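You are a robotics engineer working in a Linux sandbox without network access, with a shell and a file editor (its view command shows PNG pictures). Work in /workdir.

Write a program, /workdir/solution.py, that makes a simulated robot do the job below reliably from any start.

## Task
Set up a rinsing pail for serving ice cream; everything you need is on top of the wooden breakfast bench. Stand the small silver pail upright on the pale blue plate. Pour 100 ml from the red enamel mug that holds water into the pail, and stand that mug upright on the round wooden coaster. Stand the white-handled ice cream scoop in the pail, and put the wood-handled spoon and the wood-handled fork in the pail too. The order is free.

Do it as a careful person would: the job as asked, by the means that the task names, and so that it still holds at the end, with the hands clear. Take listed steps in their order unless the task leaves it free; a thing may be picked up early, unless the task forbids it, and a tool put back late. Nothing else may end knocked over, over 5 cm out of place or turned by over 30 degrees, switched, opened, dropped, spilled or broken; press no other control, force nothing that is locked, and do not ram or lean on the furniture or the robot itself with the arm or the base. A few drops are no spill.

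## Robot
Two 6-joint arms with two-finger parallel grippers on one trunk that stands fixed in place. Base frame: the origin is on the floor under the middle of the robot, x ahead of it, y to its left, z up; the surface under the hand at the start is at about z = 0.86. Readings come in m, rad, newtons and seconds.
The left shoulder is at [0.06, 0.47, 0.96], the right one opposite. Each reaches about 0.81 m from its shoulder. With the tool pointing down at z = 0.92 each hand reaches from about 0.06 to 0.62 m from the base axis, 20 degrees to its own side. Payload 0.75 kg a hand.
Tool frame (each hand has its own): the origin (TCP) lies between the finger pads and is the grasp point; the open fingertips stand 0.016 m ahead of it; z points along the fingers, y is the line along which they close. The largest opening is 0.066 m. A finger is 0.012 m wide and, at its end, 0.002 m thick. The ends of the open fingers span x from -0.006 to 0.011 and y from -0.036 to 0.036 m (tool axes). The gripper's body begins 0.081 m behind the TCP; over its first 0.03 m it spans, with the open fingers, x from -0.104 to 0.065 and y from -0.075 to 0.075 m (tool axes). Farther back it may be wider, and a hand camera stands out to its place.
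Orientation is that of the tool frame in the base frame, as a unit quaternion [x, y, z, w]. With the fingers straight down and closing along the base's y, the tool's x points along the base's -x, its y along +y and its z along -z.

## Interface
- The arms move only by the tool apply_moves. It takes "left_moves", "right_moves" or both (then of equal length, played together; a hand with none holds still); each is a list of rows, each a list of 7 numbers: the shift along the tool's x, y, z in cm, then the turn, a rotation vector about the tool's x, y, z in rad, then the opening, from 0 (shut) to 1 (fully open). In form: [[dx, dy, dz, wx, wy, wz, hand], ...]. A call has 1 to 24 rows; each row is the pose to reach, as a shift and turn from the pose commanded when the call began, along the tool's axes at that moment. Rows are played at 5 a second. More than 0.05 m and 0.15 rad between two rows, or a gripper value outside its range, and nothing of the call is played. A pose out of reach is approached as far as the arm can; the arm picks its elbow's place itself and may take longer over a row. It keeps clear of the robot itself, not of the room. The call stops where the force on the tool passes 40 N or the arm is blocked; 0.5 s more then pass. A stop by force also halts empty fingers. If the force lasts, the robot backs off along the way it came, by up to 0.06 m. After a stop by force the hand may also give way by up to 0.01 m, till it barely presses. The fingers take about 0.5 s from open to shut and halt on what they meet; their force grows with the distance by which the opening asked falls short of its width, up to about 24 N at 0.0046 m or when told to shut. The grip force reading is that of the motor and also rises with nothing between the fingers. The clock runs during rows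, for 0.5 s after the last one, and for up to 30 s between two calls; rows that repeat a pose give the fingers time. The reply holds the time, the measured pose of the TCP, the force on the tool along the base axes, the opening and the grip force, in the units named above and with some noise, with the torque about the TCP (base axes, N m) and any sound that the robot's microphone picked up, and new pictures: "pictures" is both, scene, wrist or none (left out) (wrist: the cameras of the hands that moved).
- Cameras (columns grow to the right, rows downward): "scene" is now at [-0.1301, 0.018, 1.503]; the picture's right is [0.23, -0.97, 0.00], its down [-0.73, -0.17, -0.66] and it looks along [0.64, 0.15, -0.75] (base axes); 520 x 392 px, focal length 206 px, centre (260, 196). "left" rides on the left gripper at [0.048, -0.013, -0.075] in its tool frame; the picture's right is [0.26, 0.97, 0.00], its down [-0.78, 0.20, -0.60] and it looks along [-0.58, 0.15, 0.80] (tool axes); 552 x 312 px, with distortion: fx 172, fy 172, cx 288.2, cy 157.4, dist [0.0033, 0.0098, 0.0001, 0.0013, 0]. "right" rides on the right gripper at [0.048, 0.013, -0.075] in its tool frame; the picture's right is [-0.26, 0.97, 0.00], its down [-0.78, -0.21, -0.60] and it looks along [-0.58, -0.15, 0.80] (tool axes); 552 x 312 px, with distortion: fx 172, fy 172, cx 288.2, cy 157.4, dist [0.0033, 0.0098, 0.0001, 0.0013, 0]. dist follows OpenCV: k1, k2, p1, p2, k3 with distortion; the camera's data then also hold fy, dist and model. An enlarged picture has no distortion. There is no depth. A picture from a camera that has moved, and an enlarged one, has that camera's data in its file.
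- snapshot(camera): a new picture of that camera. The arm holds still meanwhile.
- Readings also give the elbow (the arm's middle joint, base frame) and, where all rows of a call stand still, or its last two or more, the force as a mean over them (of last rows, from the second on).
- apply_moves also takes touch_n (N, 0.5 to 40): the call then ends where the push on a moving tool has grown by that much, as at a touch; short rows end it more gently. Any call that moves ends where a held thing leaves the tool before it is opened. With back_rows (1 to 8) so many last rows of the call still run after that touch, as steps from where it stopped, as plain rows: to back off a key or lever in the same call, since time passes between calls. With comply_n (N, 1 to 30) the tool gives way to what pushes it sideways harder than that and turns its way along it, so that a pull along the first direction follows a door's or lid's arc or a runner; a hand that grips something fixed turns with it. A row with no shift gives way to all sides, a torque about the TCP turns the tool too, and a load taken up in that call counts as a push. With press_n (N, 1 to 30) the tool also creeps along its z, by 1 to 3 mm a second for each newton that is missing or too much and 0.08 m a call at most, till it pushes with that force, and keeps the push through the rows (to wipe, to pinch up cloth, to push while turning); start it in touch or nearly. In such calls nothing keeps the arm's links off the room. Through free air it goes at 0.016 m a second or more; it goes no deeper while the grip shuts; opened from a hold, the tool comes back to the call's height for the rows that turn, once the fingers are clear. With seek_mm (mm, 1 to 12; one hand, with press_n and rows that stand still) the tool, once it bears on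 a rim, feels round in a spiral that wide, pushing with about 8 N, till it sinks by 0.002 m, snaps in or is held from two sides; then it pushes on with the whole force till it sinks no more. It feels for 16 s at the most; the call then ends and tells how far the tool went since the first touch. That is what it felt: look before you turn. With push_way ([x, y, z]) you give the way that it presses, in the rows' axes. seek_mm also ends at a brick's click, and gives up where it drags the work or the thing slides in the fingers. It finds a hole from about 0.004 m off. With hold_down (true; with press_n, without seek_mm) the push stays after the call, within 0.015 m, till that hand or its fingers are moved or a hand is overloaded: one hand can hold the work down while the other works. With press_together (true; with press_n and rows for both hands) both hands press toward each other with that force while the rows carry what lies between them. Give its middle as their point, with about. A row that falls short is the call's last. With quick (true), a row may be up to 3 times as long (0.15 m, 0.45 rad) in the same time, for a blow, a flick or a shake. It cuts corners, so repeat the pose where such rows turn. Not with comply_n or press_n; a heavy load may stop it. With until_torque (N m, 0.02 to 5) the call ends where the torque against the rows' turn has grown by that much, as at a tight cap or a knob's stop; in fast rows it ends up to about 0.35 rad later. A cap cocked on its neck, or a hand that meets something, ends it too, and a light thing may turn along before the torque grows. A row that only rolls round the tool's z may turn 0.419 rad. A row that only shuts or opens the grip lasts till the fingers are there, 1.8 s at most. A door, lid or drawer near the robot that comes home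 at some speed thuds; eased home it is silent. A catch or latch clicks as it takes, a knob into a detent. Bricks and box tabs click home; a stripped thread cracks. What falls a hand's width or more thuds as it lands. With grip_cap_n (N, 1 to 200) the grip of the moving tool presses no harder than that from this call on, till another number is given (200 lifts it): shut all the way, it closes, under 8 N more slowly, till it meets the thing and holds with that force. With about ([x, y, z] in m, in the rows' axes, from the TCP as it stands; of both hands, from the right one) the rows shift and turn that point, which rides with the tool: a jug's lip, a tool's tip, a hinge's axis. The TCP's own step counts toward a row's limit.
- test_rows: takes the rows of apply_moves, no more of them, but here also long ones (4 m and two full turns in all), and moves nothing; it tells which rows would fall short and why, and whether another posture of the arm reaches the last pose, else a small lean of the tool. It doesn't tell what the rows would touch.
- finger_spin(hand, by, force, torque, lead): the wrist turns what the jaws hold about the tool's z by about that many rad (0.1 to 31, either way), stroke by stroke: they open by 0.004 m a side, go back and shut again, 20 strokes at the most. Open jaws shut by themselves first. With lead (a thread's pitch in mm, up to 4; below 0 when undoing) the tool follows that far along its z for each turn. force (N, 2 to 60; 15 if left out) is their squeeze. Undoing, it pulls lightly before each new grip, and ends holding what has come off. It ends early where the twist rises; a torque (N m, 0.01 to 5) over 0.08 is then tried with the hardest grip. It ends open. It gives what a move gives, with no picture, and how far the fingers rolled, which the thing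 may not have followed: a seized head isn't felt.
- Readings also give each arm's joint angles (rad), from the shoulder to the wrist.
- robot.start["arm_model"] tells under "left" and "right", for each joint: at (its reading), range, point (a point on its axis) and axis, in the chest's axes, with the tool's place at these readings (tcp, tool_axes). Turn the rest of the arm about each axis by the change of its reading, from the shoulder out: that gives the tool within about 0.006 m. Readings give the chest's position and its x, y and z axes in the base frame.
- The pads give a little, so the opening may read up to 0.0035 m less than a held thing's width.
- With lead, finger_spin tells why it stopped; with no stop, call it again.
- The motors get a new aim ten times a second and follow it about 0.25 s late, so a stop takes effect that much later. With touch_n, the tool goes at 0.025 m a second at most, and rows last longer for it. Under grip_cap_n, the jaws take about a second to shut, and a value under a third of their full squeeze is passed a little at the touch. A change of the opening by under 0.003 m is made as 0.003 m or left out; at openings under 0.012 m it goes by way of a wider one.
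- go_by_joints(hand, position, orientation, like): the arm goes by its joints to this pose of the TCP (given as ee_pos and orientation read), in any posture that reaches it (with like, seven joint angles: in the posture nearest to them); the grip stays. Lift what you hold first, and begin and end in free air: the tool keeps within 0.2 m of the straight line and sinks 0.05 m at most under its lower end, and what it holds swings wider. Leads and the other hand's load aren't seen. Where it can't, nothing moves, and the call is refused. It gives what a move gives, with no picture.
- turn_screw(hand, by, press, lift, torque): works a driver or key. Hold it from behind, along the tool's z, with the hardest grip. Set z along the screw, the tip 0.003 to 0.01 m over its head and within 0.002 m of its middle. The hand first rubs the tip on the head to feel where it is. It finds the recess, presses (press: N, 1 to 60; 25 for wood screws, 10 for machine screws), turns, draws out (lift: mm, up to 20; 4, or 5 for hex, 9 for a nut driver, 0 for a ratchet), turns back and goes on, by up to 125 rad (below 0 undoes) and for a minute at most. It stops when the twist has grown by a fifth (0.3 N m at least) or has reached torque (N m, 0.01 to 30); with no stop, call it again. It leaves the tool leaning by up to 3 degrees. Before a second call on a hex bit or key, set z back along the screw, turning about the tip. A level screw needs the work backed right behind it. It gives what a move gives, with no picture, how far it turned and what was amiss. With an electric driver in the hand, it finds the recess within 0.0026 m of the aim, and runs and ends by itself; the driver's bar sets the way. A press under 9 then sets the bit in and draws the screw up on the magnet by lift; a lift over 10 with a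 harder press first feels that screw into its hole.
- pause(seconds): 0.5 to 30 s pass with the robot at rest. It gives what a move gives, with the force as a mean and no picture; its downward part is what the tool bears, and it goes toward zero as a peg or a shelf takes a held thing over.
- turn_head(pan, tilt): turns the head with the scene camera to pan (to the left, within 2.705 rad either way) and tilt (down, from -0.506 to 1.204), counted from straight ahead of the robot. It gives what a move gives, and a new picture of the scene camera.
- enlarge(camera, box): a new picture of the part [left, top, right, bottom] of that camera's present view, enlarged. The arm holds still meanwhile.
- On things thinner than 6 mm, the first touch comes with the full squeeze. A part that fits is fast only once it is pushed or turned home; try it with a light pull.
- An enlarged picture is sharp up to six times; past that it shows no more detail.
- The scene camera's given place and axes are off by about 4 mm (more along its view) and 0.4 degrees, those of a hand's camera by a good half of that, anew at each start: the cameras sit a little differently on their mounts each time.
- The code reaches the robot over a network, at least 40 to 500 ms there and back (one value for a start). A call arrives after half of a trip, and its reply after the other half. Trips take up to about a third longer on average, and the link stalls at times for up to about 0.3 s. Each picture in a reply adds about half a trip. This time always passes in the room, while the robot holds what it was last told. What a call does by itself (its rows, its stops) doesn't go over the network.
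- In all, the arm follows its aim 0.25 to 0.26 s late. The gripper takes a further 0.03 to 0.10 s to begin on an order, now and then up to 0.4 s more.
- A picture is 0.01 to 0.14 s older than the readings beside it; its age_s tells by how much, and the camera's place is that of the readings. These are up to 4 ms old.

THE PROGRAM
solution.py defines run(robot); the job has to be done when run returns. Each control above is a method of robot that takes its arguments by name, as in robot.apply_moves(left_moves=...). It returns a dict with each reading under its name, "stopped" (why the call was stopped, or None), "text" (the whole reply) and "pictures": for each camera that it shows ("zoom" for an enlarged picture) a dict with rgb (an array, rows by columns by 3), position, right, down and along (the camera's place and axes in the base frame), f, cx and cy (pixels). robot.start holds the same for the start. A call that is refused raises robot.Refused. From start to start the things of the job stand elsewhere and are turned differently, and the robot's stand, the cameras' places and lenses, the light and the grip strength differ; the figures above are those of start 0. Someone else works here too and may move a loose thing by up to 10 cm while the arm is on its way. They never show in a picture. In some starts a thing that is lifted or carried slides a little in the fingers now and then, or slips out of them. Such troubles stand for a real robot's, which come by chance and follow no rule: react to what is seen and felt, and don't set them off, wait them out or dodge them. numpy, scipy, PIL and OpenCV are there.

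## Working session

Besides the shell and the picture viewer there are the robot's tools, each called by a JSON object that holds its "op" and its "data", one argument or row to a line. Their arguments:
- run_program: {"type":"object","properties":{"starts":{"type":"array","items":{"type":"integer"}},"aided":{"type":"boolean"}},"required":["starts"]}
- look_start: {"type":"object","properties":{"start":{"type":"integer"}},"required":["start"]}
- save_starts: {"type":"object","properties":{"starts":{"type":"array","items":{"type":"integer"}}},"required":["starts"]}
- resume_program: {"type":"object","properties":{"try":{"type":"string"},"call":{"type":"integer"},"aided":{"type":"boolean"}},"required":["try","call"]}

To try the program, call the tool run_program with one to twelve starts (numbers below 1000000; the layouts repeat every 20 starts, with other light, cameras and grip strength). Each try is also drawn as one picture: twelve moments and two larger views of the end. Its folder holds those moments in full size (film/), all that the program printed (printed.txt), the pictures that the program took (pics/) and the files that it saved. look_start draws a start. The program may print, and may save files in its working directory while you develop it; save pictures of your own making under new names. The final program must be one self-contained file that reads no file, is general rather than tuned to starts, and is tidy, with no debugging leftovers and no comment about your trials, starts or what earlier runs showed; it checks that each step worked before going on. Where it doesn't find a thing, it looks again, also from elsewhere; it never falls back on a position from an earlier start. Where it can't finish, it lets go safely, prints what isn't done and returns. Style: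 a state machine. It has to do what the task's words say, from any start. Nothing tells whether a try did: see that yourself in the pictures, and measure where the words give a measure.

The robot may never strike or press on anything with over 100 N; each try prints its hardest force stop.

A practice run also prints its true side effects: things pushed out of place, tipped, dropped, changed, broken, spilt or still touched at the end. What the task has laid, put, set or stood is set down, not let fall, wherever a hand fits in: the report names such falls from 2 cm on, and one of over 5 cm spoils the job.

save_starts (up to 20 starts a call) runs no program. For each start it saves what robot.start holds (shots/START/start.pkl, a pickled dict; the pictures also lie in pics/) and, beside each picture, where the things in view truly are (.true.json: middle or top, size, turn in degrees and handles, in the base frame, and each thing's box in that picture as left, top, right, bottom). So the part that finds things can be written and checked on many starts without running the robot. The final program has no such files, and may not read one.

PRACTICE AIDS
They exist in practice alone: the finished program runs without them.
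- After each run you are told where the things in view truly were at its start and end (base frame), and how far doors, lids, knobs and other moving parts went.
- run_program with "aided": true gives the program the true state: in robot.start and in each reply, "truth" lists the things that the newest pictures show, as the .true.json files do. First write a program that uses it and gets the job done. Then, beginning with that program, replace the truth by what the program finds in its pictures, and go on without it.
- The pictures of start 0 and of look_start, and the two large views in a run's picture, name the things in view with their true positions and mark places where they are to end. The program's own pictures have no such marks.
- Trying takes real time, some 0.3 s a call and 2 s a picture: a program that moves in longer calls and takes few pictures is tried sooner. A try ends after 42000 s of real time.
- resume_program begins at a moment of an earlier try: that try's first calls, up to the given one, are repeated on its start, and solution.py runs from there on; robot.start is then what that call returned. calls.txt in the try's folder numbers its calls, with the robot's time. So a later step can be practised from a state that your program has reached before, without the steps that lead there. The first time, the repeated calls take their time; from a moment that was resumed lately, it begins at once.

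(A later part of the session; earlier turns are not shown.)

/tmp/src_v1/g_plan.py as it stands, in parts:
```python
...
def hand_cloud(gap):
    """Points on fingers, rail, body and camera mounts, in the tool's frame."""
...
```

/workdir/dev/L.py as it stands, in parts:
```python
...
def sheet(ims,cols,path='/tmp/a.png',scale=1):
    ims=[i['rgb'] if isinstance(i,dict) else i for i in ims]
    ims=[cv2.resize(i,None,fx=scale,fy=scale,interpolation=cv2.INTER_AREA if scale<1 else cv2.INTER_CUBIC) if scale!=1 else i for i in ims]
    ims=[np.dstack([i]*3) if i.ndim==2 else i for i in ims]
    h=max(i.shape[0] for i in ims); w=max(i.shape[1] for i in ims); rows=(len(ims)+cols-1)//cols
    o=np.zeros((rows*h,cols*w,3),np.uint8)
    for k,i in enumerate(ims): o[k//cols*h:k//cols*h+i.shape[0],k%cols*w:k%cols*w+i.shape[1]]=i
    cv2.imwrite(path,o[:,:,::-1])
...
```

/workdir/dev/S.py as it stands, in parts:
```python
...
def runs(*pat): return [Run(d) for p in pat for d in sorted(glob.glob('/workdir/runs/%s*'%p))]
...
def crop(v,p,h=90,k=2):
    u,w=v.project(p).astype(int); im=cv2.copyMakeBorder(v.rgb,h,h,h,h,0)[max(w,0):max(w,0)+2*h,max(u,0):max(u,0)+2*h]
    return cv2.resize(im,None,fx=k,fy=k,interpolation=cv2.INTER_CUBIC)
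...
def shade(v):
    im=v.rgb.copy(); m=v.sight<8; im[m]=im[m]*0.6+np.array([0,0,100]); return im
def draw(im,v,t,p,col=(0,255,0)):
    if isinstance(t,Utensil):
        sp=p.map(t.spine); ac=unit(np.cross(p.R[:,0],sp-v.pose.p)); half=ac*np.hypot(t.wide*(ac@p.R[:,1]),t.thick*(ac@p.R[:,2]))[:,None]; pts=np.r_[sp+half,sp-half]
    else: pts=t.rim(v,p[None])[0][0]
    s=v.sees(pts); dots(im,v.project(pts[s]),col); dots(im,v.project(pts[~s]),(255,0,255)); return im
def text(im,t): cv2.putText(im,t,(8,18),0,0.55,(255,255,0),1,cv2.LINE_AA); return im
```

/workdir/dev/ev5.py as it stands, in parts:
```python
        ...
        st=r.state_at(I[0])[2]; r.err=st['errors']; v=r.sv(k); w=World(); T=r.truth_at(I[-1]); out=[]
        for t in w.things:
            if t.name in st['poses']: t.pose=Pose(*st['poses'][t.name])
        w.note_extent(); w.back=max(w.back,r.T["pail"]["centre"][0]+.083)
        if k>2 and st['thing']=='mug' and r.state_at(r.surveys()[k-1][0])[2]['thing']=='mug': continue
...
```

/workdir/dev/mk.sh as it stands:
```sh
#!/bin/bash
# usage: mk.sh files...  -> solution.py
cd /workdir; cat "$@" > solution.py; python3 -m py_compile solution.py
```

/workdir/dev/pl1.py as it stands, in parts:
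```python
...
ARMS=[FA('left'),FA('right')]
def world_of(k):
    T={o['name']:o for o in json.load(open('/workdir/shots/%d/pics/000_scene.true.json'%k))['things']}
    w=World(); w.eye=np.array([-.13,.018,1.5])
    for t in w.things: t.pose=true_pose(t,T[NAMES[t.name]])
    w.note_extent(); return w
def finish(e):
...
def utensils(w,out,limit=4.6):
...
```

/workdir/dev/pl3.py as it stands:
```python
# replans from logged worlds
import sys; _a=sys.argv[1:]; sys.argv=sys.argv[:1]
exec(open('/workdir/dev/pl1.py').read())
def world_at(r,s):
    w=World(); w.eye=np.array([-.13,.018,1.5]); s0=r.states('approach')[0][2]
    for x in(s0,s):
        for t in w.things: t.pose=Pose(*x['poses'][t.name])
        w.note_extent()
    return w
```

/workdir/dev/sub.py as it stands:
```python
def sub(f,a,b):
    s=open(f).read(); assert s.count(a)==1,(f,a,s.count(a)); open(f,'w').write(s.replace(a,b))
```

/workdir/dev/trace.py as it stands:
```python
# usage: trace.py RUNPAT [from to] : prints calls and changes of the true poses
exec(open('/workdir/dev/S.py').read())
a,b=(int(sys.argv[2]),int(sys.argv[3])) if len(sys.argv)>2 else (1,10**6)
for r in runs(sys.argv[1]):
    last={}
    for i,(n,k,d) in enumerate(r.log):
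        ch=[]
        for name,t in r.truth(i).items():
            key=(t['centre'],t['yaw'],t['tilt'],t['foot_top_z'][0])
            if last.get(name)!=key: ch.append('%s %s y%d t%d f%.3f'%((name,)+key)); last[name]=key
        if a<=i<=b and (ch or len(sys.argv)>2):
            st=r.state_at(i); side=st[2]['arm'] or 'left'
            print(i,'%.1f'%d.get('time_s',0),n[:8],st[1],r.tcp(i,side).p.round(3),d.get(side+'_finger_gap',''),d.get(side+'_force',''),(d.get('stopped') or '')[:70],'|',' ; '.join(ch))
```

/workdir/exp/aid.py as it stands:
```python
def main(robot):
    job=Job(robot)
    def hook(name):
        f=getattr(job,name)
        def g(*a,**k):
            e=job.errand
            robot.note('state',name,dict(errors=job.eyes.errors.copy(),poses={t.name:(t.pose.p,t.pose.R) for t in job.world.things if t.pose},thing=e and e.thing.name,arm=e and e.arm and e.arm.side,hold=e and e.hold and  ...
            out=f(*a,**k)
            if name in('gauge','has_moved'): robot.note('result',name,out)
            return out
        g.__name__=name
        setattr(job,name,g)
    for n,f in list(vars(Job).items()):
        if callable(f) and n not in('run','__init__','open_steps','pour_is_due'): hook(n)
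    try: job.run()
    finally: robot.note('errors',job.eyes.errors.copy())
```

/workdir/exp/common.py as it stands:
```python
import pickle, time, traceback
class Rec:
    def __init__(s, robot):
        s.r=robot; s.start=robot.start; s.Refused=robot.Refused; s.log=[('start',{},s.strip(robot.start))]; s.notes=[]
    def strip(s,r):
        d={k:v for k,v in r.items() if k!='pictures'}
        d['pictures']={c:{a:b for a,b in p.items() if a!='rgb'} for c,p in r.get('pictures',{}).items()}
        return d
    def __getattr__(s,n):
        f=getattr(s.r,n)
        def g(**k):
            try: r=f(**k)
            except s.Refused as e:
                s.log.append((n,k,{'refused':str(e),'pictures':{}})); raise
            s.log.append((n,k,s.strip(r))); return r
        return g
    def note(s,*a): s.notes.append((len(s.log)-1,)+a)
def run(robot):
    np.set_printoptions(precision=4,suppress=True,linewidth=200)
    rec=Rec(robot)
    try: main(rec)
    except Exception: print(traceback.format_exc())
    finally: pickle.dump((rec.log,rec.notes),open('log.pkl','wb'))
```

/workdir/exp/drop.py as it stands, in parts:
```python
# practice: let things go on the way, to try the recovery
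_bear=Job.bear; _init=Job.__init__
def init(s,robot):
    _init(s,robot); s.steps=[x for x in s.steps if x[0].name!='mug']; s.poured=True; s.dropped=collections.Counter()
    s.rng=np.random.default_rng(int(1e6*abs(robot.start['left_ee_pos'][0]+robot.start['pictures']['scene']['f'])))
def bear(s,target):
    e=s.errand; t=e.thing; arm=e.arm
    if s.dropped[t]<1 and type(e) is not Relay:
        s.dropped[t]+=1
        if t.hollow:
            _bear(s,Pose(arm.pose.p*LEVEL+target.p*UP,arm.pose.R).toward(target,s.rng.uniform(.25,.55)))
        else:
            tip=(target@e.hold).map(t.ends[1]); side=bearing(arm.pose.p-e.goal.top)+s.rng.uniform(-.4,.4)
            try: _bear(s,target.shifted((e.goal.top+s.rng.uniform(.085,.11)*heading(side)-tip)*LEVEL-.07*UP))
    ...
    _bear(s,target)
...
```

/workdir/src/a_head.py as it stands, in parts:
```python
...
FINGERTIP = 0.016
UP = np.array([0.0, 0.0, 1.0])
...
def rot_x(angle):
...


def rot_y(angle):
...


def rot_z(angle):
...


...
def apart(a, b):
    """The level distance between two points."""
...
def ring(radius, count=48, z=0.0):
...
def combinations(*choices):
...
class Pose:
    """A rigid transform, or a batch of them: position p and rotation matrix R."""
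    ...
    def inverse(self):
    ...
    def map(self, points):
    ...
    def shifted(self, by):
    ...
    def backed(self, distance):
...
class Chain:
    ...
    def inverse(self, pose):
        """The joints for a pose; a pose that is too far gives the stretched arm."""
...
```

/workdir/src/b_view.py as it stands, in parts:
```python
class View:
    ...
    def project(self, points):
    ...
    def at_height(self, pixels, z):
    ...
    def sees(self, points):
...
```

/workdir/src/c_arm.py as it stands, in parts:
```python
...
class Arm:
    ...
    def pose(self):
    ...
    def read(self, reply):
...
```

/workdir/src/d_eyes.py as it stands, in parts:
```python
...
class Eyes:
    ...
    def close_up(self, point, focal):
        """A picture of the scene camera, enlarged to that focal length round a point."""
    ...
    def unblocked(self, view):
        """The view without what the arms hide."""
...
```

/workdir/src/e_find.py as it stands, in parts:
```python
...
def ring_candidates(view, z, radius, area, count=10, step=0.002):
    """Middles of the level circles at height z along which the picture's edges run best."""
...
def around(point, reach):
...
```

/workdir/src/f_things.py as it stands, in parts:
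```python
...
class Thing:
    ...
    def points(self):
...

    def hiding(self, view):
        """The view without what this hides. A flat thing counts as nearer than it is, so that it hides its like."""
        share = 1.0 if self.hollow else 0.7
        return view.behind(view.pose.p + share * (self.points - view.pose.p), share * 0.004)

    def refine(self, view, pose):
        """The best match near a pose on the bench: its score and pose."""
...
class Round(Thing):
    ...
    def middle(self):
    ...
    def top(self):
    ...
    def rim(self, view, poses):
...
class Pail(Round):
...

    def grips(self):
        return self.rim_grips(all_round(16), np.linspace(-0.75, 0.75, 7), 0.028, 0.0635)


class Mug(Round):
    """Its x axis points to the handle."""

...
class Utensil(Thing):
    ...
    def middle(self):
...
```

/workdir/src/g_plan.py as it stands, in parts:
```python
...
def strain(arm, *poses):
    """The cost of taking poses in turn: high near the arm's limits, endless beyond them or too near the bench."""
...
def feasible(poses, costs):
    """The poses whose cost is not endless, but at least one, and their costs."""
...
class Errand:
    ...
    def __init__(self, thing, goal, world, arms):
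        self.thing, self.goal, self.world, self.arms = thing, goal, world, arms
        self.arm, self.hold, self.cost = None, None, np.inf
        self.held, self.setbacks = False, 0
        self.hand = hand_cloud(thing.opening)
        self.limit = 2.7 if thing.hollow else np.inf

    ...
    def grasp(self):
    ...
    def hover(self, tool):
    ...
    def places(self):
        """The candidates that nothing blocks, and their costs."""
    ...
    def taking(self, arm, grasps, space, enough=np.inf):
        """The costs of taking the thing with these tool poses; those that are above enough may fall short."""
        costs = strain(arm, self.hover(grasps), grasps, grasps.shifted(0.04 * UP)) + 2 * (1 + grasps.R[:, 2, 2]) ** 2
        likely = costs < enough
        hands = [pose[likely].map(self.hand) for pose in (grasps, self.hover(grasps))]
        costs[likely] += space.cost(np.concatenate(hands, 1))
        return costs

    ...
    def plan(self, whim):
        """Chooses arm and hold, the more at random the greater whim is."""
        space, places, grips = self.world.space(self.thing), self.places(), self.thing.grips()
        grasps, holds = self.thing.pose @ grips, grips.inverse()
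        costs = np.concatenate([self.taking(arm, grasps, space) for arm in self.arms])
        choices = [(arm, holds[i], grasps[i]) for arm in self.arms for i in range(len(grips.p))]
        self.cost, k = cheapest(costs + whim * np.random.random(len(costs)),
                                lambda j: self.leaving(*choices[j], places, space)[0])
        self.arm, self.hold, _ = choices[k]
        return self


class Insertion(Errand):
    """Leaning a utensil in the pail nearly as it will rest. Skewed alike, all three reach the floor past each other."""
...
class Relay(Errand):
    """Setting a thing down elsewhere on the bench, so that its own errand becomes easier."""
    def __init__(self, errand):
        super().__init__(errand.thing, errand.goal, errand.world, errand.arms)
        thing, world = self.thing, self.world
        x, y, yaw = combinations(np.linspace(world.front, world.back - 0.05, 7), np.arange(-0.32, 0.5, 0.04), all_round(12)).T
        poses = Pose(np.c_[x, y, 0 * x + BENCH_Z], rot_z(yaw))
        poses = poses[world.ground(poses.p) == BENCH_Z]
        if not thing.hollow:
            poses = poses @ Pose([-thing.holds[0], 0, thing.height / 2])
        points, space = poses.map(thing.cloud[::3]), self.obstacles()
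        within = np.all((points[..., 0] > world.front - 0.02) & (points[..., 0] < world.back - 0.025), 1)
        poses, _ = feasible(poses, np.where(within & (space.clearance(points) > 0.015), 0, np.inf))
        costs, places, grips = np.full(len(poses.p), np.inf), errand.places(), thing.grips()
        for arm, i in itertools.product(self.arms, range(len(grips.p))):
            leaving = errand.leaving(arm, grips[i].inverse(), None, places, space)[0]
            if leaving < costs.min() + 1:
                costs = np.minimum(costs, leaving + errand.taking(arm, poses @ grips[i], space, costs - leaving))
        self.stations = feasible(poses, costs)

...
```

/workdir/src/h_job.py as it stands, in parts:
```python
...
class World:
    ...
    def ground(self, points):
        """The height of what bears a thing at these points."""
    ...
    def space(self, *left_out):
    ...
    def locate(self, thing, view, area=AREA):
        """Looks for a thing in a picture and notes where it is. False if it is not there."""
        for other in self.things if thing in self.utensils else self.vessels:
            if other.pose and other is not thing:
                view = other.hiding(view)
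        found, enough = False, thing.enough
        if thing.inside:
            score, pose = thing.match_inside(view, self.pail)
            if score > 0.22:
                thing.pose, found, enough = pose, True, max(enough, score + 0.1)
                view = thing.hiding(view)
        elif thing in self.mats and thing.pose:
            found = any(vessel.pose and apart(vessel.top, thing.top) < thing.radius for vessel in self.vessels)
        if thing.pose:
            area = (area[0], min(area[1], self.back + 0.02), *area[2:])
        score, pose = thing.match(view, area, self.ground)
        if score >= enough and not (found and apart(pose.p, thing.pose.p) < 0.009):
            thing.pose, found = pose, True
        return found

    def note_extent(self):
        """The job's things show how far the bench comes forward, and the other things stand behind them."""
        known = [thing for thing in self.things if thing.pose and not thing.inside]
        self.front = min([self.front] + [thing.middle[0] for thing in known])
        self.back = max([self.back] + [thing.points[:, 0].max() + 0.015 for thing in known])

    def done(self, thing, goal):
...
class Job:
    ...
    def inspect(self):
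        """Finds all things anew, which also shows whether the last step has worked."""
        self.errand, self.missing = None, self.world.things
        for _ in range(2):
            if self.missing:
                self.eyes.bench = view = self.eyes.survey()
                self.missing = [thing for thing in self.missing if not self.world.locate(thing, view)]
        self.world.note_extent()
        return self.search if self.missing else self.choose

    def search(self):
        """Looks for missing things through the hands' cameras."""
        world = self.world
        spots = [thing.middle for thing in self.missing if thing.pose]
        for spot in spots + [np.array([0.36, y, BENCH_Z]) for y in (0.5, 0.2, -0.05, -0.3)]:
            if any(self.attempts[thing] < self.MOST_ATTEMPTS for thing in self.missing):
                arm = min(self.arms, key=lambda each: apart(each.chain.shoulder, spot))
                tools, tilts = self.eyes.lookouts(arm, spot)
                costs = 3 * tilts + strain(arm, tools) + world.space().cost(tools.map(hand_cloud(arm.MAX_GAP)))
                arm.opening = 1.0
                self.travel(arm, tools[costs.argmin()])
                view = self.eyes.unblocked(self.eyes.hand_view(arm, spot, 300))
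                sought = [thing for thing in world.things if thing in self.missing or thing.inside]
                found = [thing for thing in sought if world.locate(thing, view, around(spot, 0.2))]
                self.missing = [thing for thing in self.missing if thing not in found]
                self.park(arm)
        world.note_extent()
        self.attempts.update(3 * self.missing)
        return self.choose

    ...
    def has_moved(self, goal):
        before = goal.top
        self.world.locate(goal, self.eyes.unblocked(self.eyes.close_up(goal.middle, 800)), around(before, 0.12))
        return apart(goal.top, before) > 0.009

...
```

```bash
cd /workdir; cat > dev/ev8.py <<'E'
# has_moved pictures: share of rim seen, score at the old place, best score elsewhere
exec(open('/workdir/dev/pl3.py').read())
ims=[]; rows=[]
for r in runs(*_a):
    for i,n,s in r.states('has_moved'):
        w=world_at(r,s); r.err=s['errors']; TH={t.name:t for t in w.things}; held=TH[s['thing']]
        g={'pail':w.plate,'mug':w.coaster}.get(s['thing'],w.pail)
        if s['thing']=='mug' and [x for x in r.states() if x[0]<=i and x[1] in('pour','carry')][-1][1]=='pour': g=w.pail
        held.pose=r.tcp(i,s['arm'])@Pose(*s['hold'])
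        v=r.mview(i+1)
        for o in w.vessels:
            if o is not g: v=o.hiding(v)
        seen=v.sees(g.rim(v,g.pose[None])[0]).mean(); old,p=g.refine(v,g.pose)
        tops=ring_candidates(v,g.top[2],g.radius,around(g.top,.12))
        if g.hollow: tops=v.at_height(v.project(tops),w.ground(tops)[:,None]+g.height)
        alt=[g.refine(v,Pose(t-g.height*UP)) for t in tops[:6] if apart(t,g.top)>.03]
        a=max(alt,key=first); rows.append((old-a[0],r.name,i,g.name,s['thing'],seen,old,a[0],apart(p.p,g.pose.p),text(draw(draw(shade(v),v,g,p),v,g,a[1],(255,0,0)),r.name)))
for nm in('plate','coaster','pail'):
    for h in('pail','mug','scoop','fork','spoon'):
        R=np.array([x[5:9] for x in rows if x[3]==nm and x[4]==h])
        if len(R): print(nm,h,len(R),'seen',np.percentile(R[:,0],[0,50]).round(2),'old',np.percentile(R[:,1],[0,10,50]).round(2),'alt',np.percentile(R[:,2],[50,90,100]).round(2),'shift',(1000*R[:,3].max()).round())
rows.sort(key=first)
for x in rows[:6]: print(x[1:5],np.round(x[5:9],2))
sheet([x[-1] for x in rows[:6]],3)
E
python3 dev/ev8.py 024 025 026
```

```text
plate pail 18 seen [0.48 0.69] old [0.96 0.97 0.98] alt [0.14 0.26 0.33] shift 1.0
coaster mug 14 seen [0.6  0.63] old [0.54 0.59 0.66] alt [0.13 0.16 0.19] shift 7.0
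pail mug 14 seen [0.53 0.65] old [0.84 0.87 0.89] alt [0.52 0.56 0.58] shift 1.0
pail scoop 18 seen [0.93 1.  ] old [0.84 0.87 0.88] alt [0.51 0.54 0.58] shift 2.0
pail fork 20 seen [0. 1.] old [0.   0.73 0.85] alt [0.54 0.59 0.63] shift 14.0
pail spoon 35 seen [0.43 1.  ] old [0.76 0.8  0.84] alt [0.54 0.59 0.62] shift 2.0
('026_start30', 236, 'pail', 'fork') [0.   0.   0.62 0.  ]
('026_start30', 238, 'pail', 'fork') [0.05 0.   0.25 0.  ]
('025_start38', 223, 'pail', 'spoon') [0.43 0.77 0.62 0.  ]
('026_start30', 377, 'pail', 'spoon') [0.47 0.76 0.56 0.  ]
('024_start78', 350, 'pail', 'spoon') [1.   0.79 0.57 0.  ]
('025_start38', 185, 'pail', 'fork') [0.95 0.87 0.63 0.  ]
```

View /tmp/a.png

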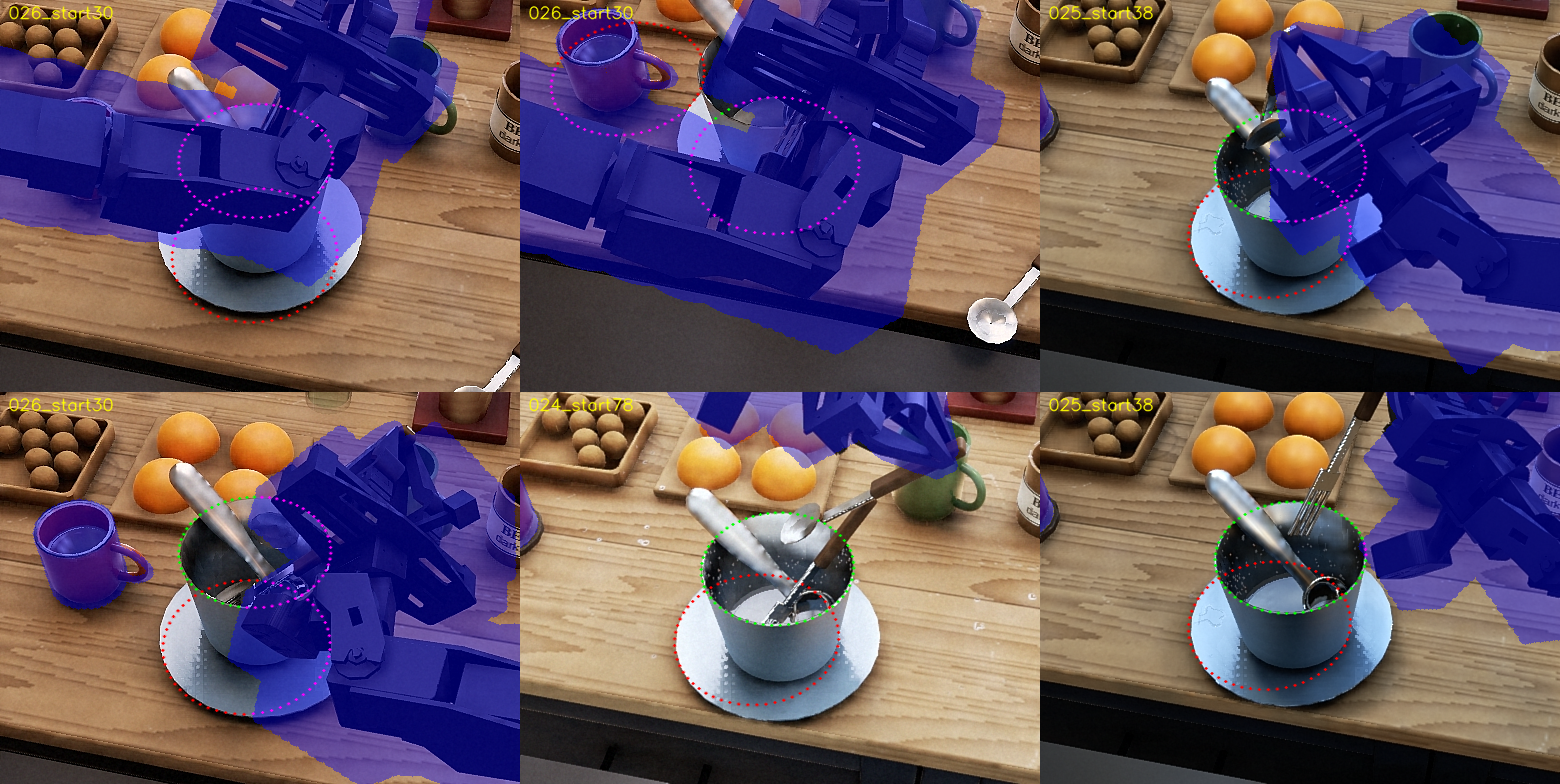

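```bash
cd /workdir && export OMP_NUM_THREADS=1 OPENBLAS_NUM_THREADS=1 && python3 - <<'E'
exec(open('dev/sub.py').read())
f='src/h_job.py'
sub(f,"for other in self.things if thing in self.utensils else self.vessels:","for other in self.things:")
sub(f,"""        before = goal.top
        self.world.locate(goal, self.eyes.unblocked(self.eyes.close_up(goal.middle, 800)), around(before, 0.12))
""",'''        """Looks past the arm and its load for the goal, unless they hide most of it."""
        before, load = goal.top, copy.copy(self.errand.thing)
        load.pose = self.errand.arm.pose @ self.errand.hold
        view = load.hiding(self.eyes.unblocked(self.eyes.close_up(goal.middle, 800)))
        if view.sees(before + ring(goal.radius)).mean() > 0.42:
            self.world.locate(goal, view, around(before, 0.12))
''')
sub(f,"self.errand, self.missing = None, self.world.things","self.errand, self.missing = None, sorted(self.world.things, key=lambda thing: thing.inside)")
sub(f,"sought = [thing for thing in world.things if thing in self.missing or thing.inside]","sought = [thing for thing in world.utensils if thing.inside and thing not in self.missing] + self.missing")
sub('dev/ev8.py',"for o in w.vessels:","for o in w.things:")
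sub('dev/ev5.py',"        for t in w.things:\n            got","        for t in sorted(w.things,key=lambda t:t.inside):\n            got")
E
(python3 dev/ev8.py 024 025 026 > /tmp/p0.txt &  python3 dev/ev5.py 025 024_start42 024_start67 024_start33 > /tmp/p1.txt; wait); cat /tmp/p0.txt; python3 - <<'E'
import re,collections,numpy as np
D=collections.defaultdict(list)
for l in open('/tmp/p1.txt'):
    if '!!' in l: print(l.strip())
    for m in re.finditer(r'(\w{3}) (-?[\d.]+)( in(-?[\d.]+))?/(-?\d+)',l):
        if m[3]: D[m[1]+' in'].append((float(m[4]),int(m[5]))); D[m[1]+' false'].append((float(m[2]),0))
        else: D[m[1]].append((float(m[2]),int(m[5])))
for k,v in D.items(): v=np.array(v); print(k,len(v),np.percentile(v[:,0],[0,10,50,100]).round(2),v[:,1].max())
E
```

```text
plate pail 18 seen [0.48 0.69] old [0.96 0.97 0.98] alt [0.11 0.16 0.19] shift 1.0
coaster mug 14 seen [0.6  0.63] old [0.54 0.59 0.66] alt [0.12 0.16 0.19] shift 7.0
pail mug 14 seen [0.48 0.59] old [0.86 0.87 0.89] alt [0.45 0.48 0.51] shift 2.0
pail scoop 18 seen [0.73 0.82] old [0.87 0.87 0.89] alt [0.44 0.5  0.52] shift 2.0
pail fork 20 seen [0.   0.67] old [0.   0.75 0.89] alt [0.45 0.55 0.58] shift 13.0
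pail spoon 35 seen [0.28 0.6 ] old [0.47 0.7  0.89] alt [0.48 0.51 0.52] shift 3.0
('026_start30', 236, 'pail', 'fork') [0.   0.   0.42 0.  ]
('026_start30', 238, 'pail', 'fork') [0.05 0.   0.19 0.  ]
('025_start52', 246, 'pail', 'spoon') [0.28 0.47 0.48 0.  ]
('025_start38', 223, 'pail', 'spoon') [0.28 0.53 0.52 0.  ]
('025_start31', 252, 'pail', 'spoon') [0.28 0.62 0.49 0.  ]
('026_start30', 276, 'pail', 'fork') [0.7  0.88 0.58 0.01]
28 6 pla 0.96/4 coa 0.51/9 pai 0.87/3 mug 0.77/3 sco 0.21 in0.65/5 for 0.18 in0.29/12 !!spo 0.26 in0.13/7
28 7 pla 0.96/4 coa 0.51/9 pai 0.87/3 mug 0.78/3 sco 0.20 in0.64/7 for 0.19 in0.30/13 !!spo 0.27 in0.12/7
34 5 pla 0.98/0 coa 0.21/4 pai 0.86/1 mug 0.88/0 spo 0.81/3 sco 0.20 in0.79/1 !!for 0.17 in0.14/7
34 6 pla 0.98/0 coa 0.21/4 pai 0.86/1 mug 0.88/0 spo 0.82/3 sco 0.19 in0.79/1 !!for 0.18 in0.14/7
34 7 pla 0.98/0 coa 0.21/4 pai 0.86/1 mug 0.88/0 sco 0.22 in0.73/1 !!for 0.18 in0.14/7 spo 0.20 in0.26/8
34 8 pla 0.98/0 coa 0.37/4 pai 0.86/1 mug 0.88/0 sco 0.20 in0.73/1 !!for 0.18 in0.14/7 spo 0.19 in0.27/8
38 6 pla 0.97/4 coa 0.47/7 pai 0.84/3 mug 0.84/3 sco 0.24 in0.68/5 for 0.18 in0.60/8 !!spo 0.20 in0.08/14
38 7 pla 0.97/4 coa 0.47/7 pai 0.84/3 mug 0.84/3 sco 0.25 in0.68/6 for 0.18 in0.60/4 !!spo 0.21 in0.10/14
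42 3 pla 0.98/3 coa 0.63/8 pai 0.92/3 !!mug 0.53/4 sco 0.51/3 for 0.86/3 spo 0.78/4
42 5 pla 0.98/3 coa 0.61/8 pai 0.90/4 !!mug 0.53/2 for 0.86/3 spo 0.78/4 sco 0.21 in0.58/5
42 6 pla 0.98/3 coa 0.62/8 pai 0.89/4 !!mug 0.50/2 for 0.85/3 spo 0.78/4 sco 0.21 in0.61/6
42 7 pla 0.98/3 coa 0.61/8 pai 0.90/3 !!mug 0.50/2 spo 0.78/4 sco 0.21 in0.52/9 for 0.22 in0.30/16
42 8 pla 0.98/3 coa 0.61/8 pai 0.90/3 !!mug 0.50/2 spo 0.78/4 sco 0.22 in0.58/16 for 0.23 in0.27/19
42 9 pla 0.98/3 coa 0.60/8 pai 0.91/3 !!mug 0.50/2 spo 0.77/4 sco 0.20 in0.61/18 for 0.21 in0.26/22
42 10 pla 0.98/3 coa 0.60/8 pai 0.92/3 !!mug 0.50/2 spo 0.78/4 sco 0.22 in0.57/6 for 0.21 in0.28/17
42 11 pla 0.98/3 coa 0.61/8 pai 0.92/3 !!mug 0.52/2 spo 0.84/2 sco 0.20 in0.53/4 for 0.22 in0.28/19
42 12 pla 0.98/3 coa 0.62/8 pai 0.92/3 !!mug 0.51/2 spo 0.83/2 sco 0.21 in0.58/9 for 0.21 in0.28/22
42 13 pla 0.98/3 coa 0.59/8 pai 0.90/3 !!mug 0.52/2 sco 0.22 in0.58/6 for 0.19 in0.38/6 spo 0.25 in0.33/38
42 14 pla 0.98/3 coa 0.61/8 pai 0.91/3 !!mug 0.50/2 sco 0.20 in0.59/12 for 0.27 in0.38/6 spo 0.25 in0.34/40
pla 80 [0.82 0.96 0.97 0.98] 12.0
coa 80 [0.13 0.21 0.47 0.71] 17.0
pai 80 [0.64 0.77 0.86 0.92] 12.0
mug 80 [0.5  0.52 0.84 0.93] 20.0
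sco 38 [0.5  0.51 0.57 0.69] 19.0
for 51 [0.77 0.78 0.83 0.9 ] 9.0
spo 67 [0.63 0.68 0.75 0.84] 9.0
sco in 42 [0.39 0.47 0.62 0.81] 19.0
sco false 42 [0.19 0.2  0.21 0.28] 0.0
for in 29 [0.14 0.14 0.32 0.69] 28.0
for false 29 [0.15 0.17 0.19 0.32] 0.0
spo in 13 [0.08 0.1  0.27 0.45] 47.0
spo false 13 [0.18 0.19 0.25 0.34] 0.0
```

```bash
cd /workdir && export OMP_NUM_THREADS=1 OPENBLAS_NUM_THREADS=1 && python3 - <<'E'
exec(open('dev/sub.py').read())
f='src/h_job.py'
sub(f,"for other in self.things:","for other in [self.plate] + self.vessels + self.utensils:")
sub(f,"""            thing.pose, found = pose, True
        return found

    def note_extent(self):
        \"\"\"The job's things show how far the bench comes forward, and the other things stand behind them.\"\"\"
        known = [thing for thing in self.things if thing.pose and not thing.inside]
        self.front = min([self.front] + [thing.middle[0] for thing in known])
        self.back = max([self.back] + [thing.points[:, 0].max() + 0.015 for thing in known])
""",'''            if not thing.pose:
                self.note_extent(pose.map(thing.cloud)[:, 0])
            thing.pose, found = pose, True
        return found

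    def note_extent(self, x):
        """Where the job's things were laid out, the bench is free; the other things stand behind them."""
        self.front, self.back = min(self.front, x.mean()), max(self.back, x.max() + 0.015)
''')
sub(f,"        self.world.note_extent()\n","")
sub(f,"        world.note_extent()\n","")
f='src/f_things.py'
sub(f,'''    def grips(self):
        """Tool poses, in the thing's frame, that pinch the handle with the fingertips just over the bench."""
        hold, pitch, flip = combinations(self.holds, (-0.75, -0.5, -0.25, 0, 0.25, 0.5, 0.75), (0, math.pi)).T
        tips = np.c_[hold, 0 * hold, -0.4 * self.height + 0.006 * np.abs(np.sin(pitch))]
        return Pose(tips, rot_y(math.pi + pitch) @ rot_z(flip)).backed(FINGERTIP)
''','''    def handle_grips(self, holds, leans):
        """Tool poses, in the thing's frame, that pinch the handle with the fingertips just over the bench."""
        hold, lean, pitch, flip = combinations(holds, leans, np.linspace(-0.75, 0.75, 7), (0, math.pi)).T
        tips = np.c_[hold, 0 * hold, -0.4 * self.height + 0.006 * np.abs(np.sin(pitch)) + 0.01 * np.abs(lean)]
        return Pose(tips, rot_x(lean) @ rot_y(math.pi + pitch) @ rot_z(flip)).backed(FINGERTIP)

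    def grips(self):
        return self.handle_grips(self.holds, [0])

    def any_grips(self):
        return self.handle_grips((self.holds[0], 0.07), (-0.25, 0, 0.25))
''')
sub(f,'''    def hiding(self, view):''','''    def any_grips(self):
        """Its grips, and those that serve only to shift it."""
        return self.grips()

    def hiding(self, view):''')
f='src/g_plan.py'
sub(f,"        self.hand = hand_cloud(thing.opening)\n","        self.hand, self.grips = hand_cloud(thing.opening), thing.grips()\n")
sub(f,"""        space, places, grips = self.world.space(self.thing), self.places(), self.thing.grips()
        grasps, holds = self.thing.pose @ grips, grips.inverse()""","""        space, places = self.world.space(self.thing), self.places()
        grasps, holds = self.thing.pose @ self.grips, self.grips.inverse()""")
sub(f,"for arm in self.arms for i in range(len(grips.p))]","for arm in self.arms for i in range(len(holds.p))]")
sub(f,"errand.places(), thing.grips()","errand.places(), errand.grips")
sub(f,"self.stations = feasible(poses, costs)","self.stations, self.grips = feasible(poses, costs), thing.any_grips()")
sub(f,"""        costs = strain(arm, self.hover(grasps), grasps, grasps.shifted(0.04 * UP)) + 2 * (1 + grasps.R[:, 2, 2]) ** 2
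""","""        costs = strain(arm, self.hover(grasps), grasps, grasps.shifted(0.04 * UP))
        costs += 2 * (1 + grasps.R[:, 2, 2]) ** 2 + 15 * grasps.R[:, 2, 1] ** 2
""")
sub('dev/pl1.py',"    w.note_extent(); return w","    for t in w.things: w.note_extent(t.points[:,0])\n    return w")
sub('dev/pl3.py',"""        for t in w.things: t.pose=Pose(*x['poses'][t.name])
        w.note_extent()""","""        for t in w.things:
            t.pose=Pose(*x['poses'][t.name])
            if x is s0: w.note_extent(t.points[:,0])""")
sub('dev/ev5.py',"w.note_extent(); ","")
E
cat > /tmp/t.py <<'E'
exec(open('/workdir/dev/pl3.py').read())
for nm,c in(('026_start21',227),('026_start23',278),('026_start20',210)):
    r=runs(nm)[0]; s=[x for x in r.states('choose') if x[0]==c][0][2]; w=world_at(r,s); t=w.utensils[1]; t0=time.time()
    e=Insertion(t,w.pail,w,ARMS).plan(.25); R=Relay(e).plan(.25)
    print(nm,t.pose.p.round(3),w.back,e.cost,R.cost,R.arm.side,R.hold.inverse().p.round(3),R.grasp.R[2].round(2),R.arm.chain.inverse(R.grasp).round(2),'%.0fs'%(time.time()-t0))
E
python3 /tmp/t.py
```

```text
026_start21 [ 0.532 -0.124  0.864] 0.5159293491412513 inf 5.69508114033294 right [0.066 0.004 0.016] [ 0.24  0.25 -0.94] [0.67 0.73 1.1  0.26 1.06 1.53] 11s
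026_start23 [ 0.582 -0.077  0.864] 0.5142488750796259 inf 5.744630273155518 right [0.078 0.003 0.016] [-0.46  0.25 -0.85] [ 0.88  0.78  1.07 -0.5   0.97  1.57] 11s
026_start20 [ 0.5   -0.179  0.864] 0.5082107582081964 4.058408865303294 4.6895357454582385 right [0.074 0.004 0.016] [ 0.24 -0.25 -0.94] [ 0.84  0.58  1.37 -0.36  1.05 -1.11] 10s
```

```bash
cd /workdir; dev/mk.sh src/*.py exp/drop.py exp/common.py exp/aid.py
```

```text
(no output)
```

{"op": "run_program", "data": {
  "starts": [21,23,25],
  "aided": true
}}

```text
start 21: the program ran to its end; ended at 665 s after 366 calls; force stops 0; side effects: none; picture: runs/027_start21/film.png
truly, at the start (base frame, m): ice pail middle [0.43, -0.03, 0.91], turned 90.0 degrees; dessert plate middle [0.39, 0.15, 0.866], turned 90.0 degrees; enamel camping mug middle [0.432, 0.324, 0.897], turned 81.0 degrees; birch coaster middle [0.406, 0.467, 0.864], turned 92.0 degrees; ice cream scoop middle [0.277, 0.41, 0.873], turned 85.0 degrees; wood-handled spoon middle [0.305, -0.223, 0.864], turned -106.0 degrees; wood-handled fork middle [0.336, -0.095, 0.864], turned 90.0 degrees; enamel water jug middle [0.573, -0.43, 0.945], turned -150.0 degrees; halved orange middle [0.558, 0.205, 0.892], turned 170.0 degrees; halved orange middle [0.558, 0.295, 0.892], turned -150.0 degrees; batter jug middle [0.583, -0.668, 0.92], turned -110.0 degrees; stoneware mug middle [0.561, 0.025, 0.905], turned -120.0 degrees; small cutting board middle [0.6, 0.25, 0.867], turned 90.0 degrees; ground coffee jar middle [0.57, -0.23, 0.903], turned -90.0 degrees
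truly, at the end (base frame, m): ice pail middle [0.391, 0.153, 0.923], turned 132.0 degrees; dessert plate middle [0.39, 0.15, 0.866], turned 90.0 degrees; enamel camping mug middle [0.431, 0.321, 0.897], turned 81.0 degrees; birch coaster middle [0.41, 0.462, 0.864], turned 90.0 degrees; ice cream scoop middle [0.419, 0.176, 0.951], turned -97.0 degrees; wood-handled spoon middle [0.377, 0.136, 0.942], turned -103.0 degrees; wood-handled fork middle [0.458, -0.068, 0.871], turned -56.0 degrees
truly, parts that move: breakfast bench third top drawer slides from 0 (shut) to 710 (open) mm: 0 at the start, 0 to 0 on the way, 0 at the end; coffee brewer switch turns from 0 (shut) to 50 (open) degrees: -0 at the start, -0 to -0 on the way, -0 at the end; waffle iron switch turns from 0 (shut) to 50 (open) degrees: -0 at the start, -0 to -0 on the way, -0 at the end
Setback in carry: the left hand is losing its hold
Setback in carry: the left hand is losing its hold
Setback in carry: the right hand is losing its hold
Setback in carry: the right hand is losing its hold
Not done: the fork is not in the pail; the fork cannot be seen.

start 23: the program ran to its end; ended at 671 s after 352 calls; force stops 0; side effects: none; picture: runs/027_start23/film.png
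truly, at the start (base frame, m): ice pail middle [0.43, -0.08, 0.91], turned 90.0 degrees; dessert plate middle [0.39, 0.1, 0.866], turned 90.0 degrees; enamel camping mug middle [0.43, 0.298, 0.897], turned 90.0 degrees; birch coaster middle [0.434, 0.498, 0.864], turned -70.0 degrees; ice cream scoop middle [0.298, 0.314, 0.873], turned 108.0 degrees; wood-handled spoon middle [0.301, -0.308, 0.864], turned 154.0 degrees; wood-handled fork middle [0.336, -0.145, 0.864], turned 90.0 degrees; enamel water jug middle [0.573, -0.48, 0.945], turned -150.0 degrees; halved orange middle [0.558, 0.155, 0.892], turned 170.0 degrees; ground coffee jar middle [0.57, -0.28, 0.903], turned -90.0 degrees; halved orange middle [0.558, 0.245, 0.892], turned -150.0 degrees; stoneware mug middle [0.561, -0.025, 0.905], turned -120.0 degrees; batter jug middle [0.583, -0.718, 0.92], turned -110.0 degrees
truly, at the end (base frame, m): ice pail middle [0.395, 0.107, 0.923], turned 136.0 degrees; dessert plate middle [0.39, 0.1, 0.866], turned 90.0 degrees; enamel camping mug middle [0.434, 0.301, 0.897], turned 90.0 degrees; birch coaster middle [0.434, 0.498, 0.864], turned -70.0 degrees; ice cream scoop middle [0.418, 0.131, 0.951], turned -91.0 degrees; wood-handled fork middle [0.412, 0.091, 0.942], turned -120.0 degrees
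truly, parts that move: waffle iron switch turns from 0 (shut) to 50 (open) degrees: -0 at the start, -0 to -0 on the way, -0 at the end; breakfast bench third top drawer slides from 0 (shut) to 710 (open) mm: 0 at the start, 0 to 0 on the way, 0 at the end; waffle iron lid turns from 0 (shut) to 100 (open) degrees: -0 at the start, -0 to -0 on the way, -0 at the end; coffee brewer switch turns from 0 (shut) to 50 (open) degrees: -0 at the start, -0 to -0 on the way, -0 at the end
Setback in carry: the right hand is losing its hold
Setback in carry: the left hand is losing its hold
Setback in carry: the right hand is losing its hold
Setback in approach: the fork has been moved
Setback in carry: the right hand is losing its hold
Not done: the spoon is not in the pail; the spoon cannot be seen.

start 25: the program ran to its end; ended at 807 s after 422 calls; force stops 0; side effects: none; picture: runs/027_start25/film.png
truly, at the start (base frame, m): ice pail middle [0.43, -0.03, 0.91], turned 90.0 degrees; dessert plate middle [0.39, 0.15, 0.866], turned 90.0 degrees; enamel camping mug middle [0.446, 0.354, 0.897], turned 88.0 degrees; birch coaster middle [0.42, 0.568, 0.864], turned -40.0 degrees; ice cream scoop middle [0.287, 0.386, 0.873], turned 88.0 degrees; wood-handled spoon middle [0.287, -0.254, 0.864], turned 45.0 degrees; wood-handled fork middle [0.345, -0.147, 0.864], turned -86.0 degrees; enamel water jug middle [0.573, -0.43, 0.945], turned -150.0 degrees; halved orange middle [0.558, 0.295, 0.892], turned -150.0 degrees; halved orange middle [0.558, 0.205, 0.892], turned 170.0 degrees; walnut middle [0.538, 0.432, 0.881], turned 130.0 degrees; walnut middle [0.568, 0.416, 0.881], turned -20.0 degrees; batter jug middle [0.583, -0.668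, 0.92], turned -110.0 degrees; walnut middle [0.566, 0.451, 0.881], turned 80.0 degrees; small cutting board middle [0.6, 0.25, 0.867], turned 90.0 degrees; walnut middle [0.599, 0.433, 0.881], turned -170.0 degrees
truly, at the end (base frame, m): ice pail middle [0.387, 0.15, 0.923], turned 122.0 degrees; dessert plate middle [0.39, 0.15, 0.866], turned 91.0 degrees; enamel camping mug middle [0.447, 0.353, 0.897], turned 85.0 degrees; birch coaster middle [0.42, 0.568, 0.864], turned -40.0 degrees; ice cream scoop middle [0.406, 0.166, 0.946], turned -116.0 degrees; wood-handled spoon middle [0.369, 0.135, 0.944], turned 5.0 degrees; wood-handled fork middle [0.384, 0.127, 0.942], turned -167.0 degrees
truly, parts that move: waffle iron switch turns from 0 (shut) to 50 (open) degrees: -0 at the start, -0 to -0 on the way, -0 at the end; breakfast bench third top drawer slides from 0 (shut) to 710 (open) mm: 0 at the start, 0 to 0 on the way, 0 at the end; coffee brewer switch turns from 0 (shut) to 50 (open) degrees: -0 at the start, -0 to -0 on the way, -0 at the end
Setback in carry: the left hand is losing its hold
Setback in carry: stopped in row 5 (left hand): the held thing left the tool; the commanded pose is now the measured one
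Setback in approach: the scoop has been moved
Setback in carry: the left hand is losing its hold
Setback in carry: the right hand is losing its hold
Setback in carry: the right hand is losing its hold
The rinsing pail is set up.
```

```bash
cd /workdir; cat > /tmp/t.py <<'E'
exec(open('/workdir/dev/S.py').read())
ims=[]
for r in runs('027'):
    print(r.name,' '.join('%d:%s%s:%s%.1f'%(s[0],s[2]['thing'][:3],'R'*(s[2]['kind']=='Relay'),s[2]['arm'][0],s[2]['cost']) for s in r.states('approach')))
for r in runs('027_start21','027_start23'):
    v=r.sv(len(r.surveys())-1); ims.append(np.ascontiguousarray(crop(v,np.array([.38,-.03,.87]),276,1)[120:-120]))
    ims+=[text(shade(r.mview(i)),'%s %d'%(r.name,i)) for i in r.pics() if r.kind(i)[1]==300][:5]
sheet(ims,3)
E
python3 dev/trace.py 027_start23 | grep -E "spoon \[" | cut -c1-200 | tail -4; python3 /tmp/t.py
```

```text
301 568.6 apply_mo travel [ 0.391 -0.201  1.024] 0.0139 [7.6, 14.9, 1.4]  | spoon [0.379, -0.255, 0.971] y109 t69 f0.899
302 572.1 apply_mo travel [ 0.293 -0.027  1.085] 0.0139 [1.9, 13.5, -1.5]  | spoon [0.322, -0.008, 1.019] y122 t111 f0.938
303 573.3 apply_mo travel [ 0.293 -0.027  1.085] 0.0379 [2.3, 13.8, -1.0]  | scoop [0.418, 0.131, 0.951] y-91 t69 f0.861 ; spoon [0.205, -0.036, 0.121] y-158 t72 f0.044
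304 574.7 apply_mo travel [ 0.293 -0.026  1.085] 0.0 [2.4, 13.0, -1.6]  | spoon [0.159, -0.132, 0.05] y164 t0 f0.046
027_start21 47:pai:l1.8 75:pai:l1.8 117:sco:l2.2 146:sco:l5.7 176:for:r2.7 253:spo:r2.6 328:spo:r3.6
027_start23 47:pai:r1.9 76:pai:l1.8 118:sco:l2.6 149:sco:l2.2 178:for:r2.4 214:for:r4.2 240:for:r4.3 278:spo:r3.7
027_start25 47:pai:l1.8 78:pai:l1.7 114:sco:l2.4 133:sco:l2.4 162:sco:l3.7 191:for:r3.4 231:forR:r5.2 271:for:r3.4 307:spo:r4.3 375:spo:r5.0
```

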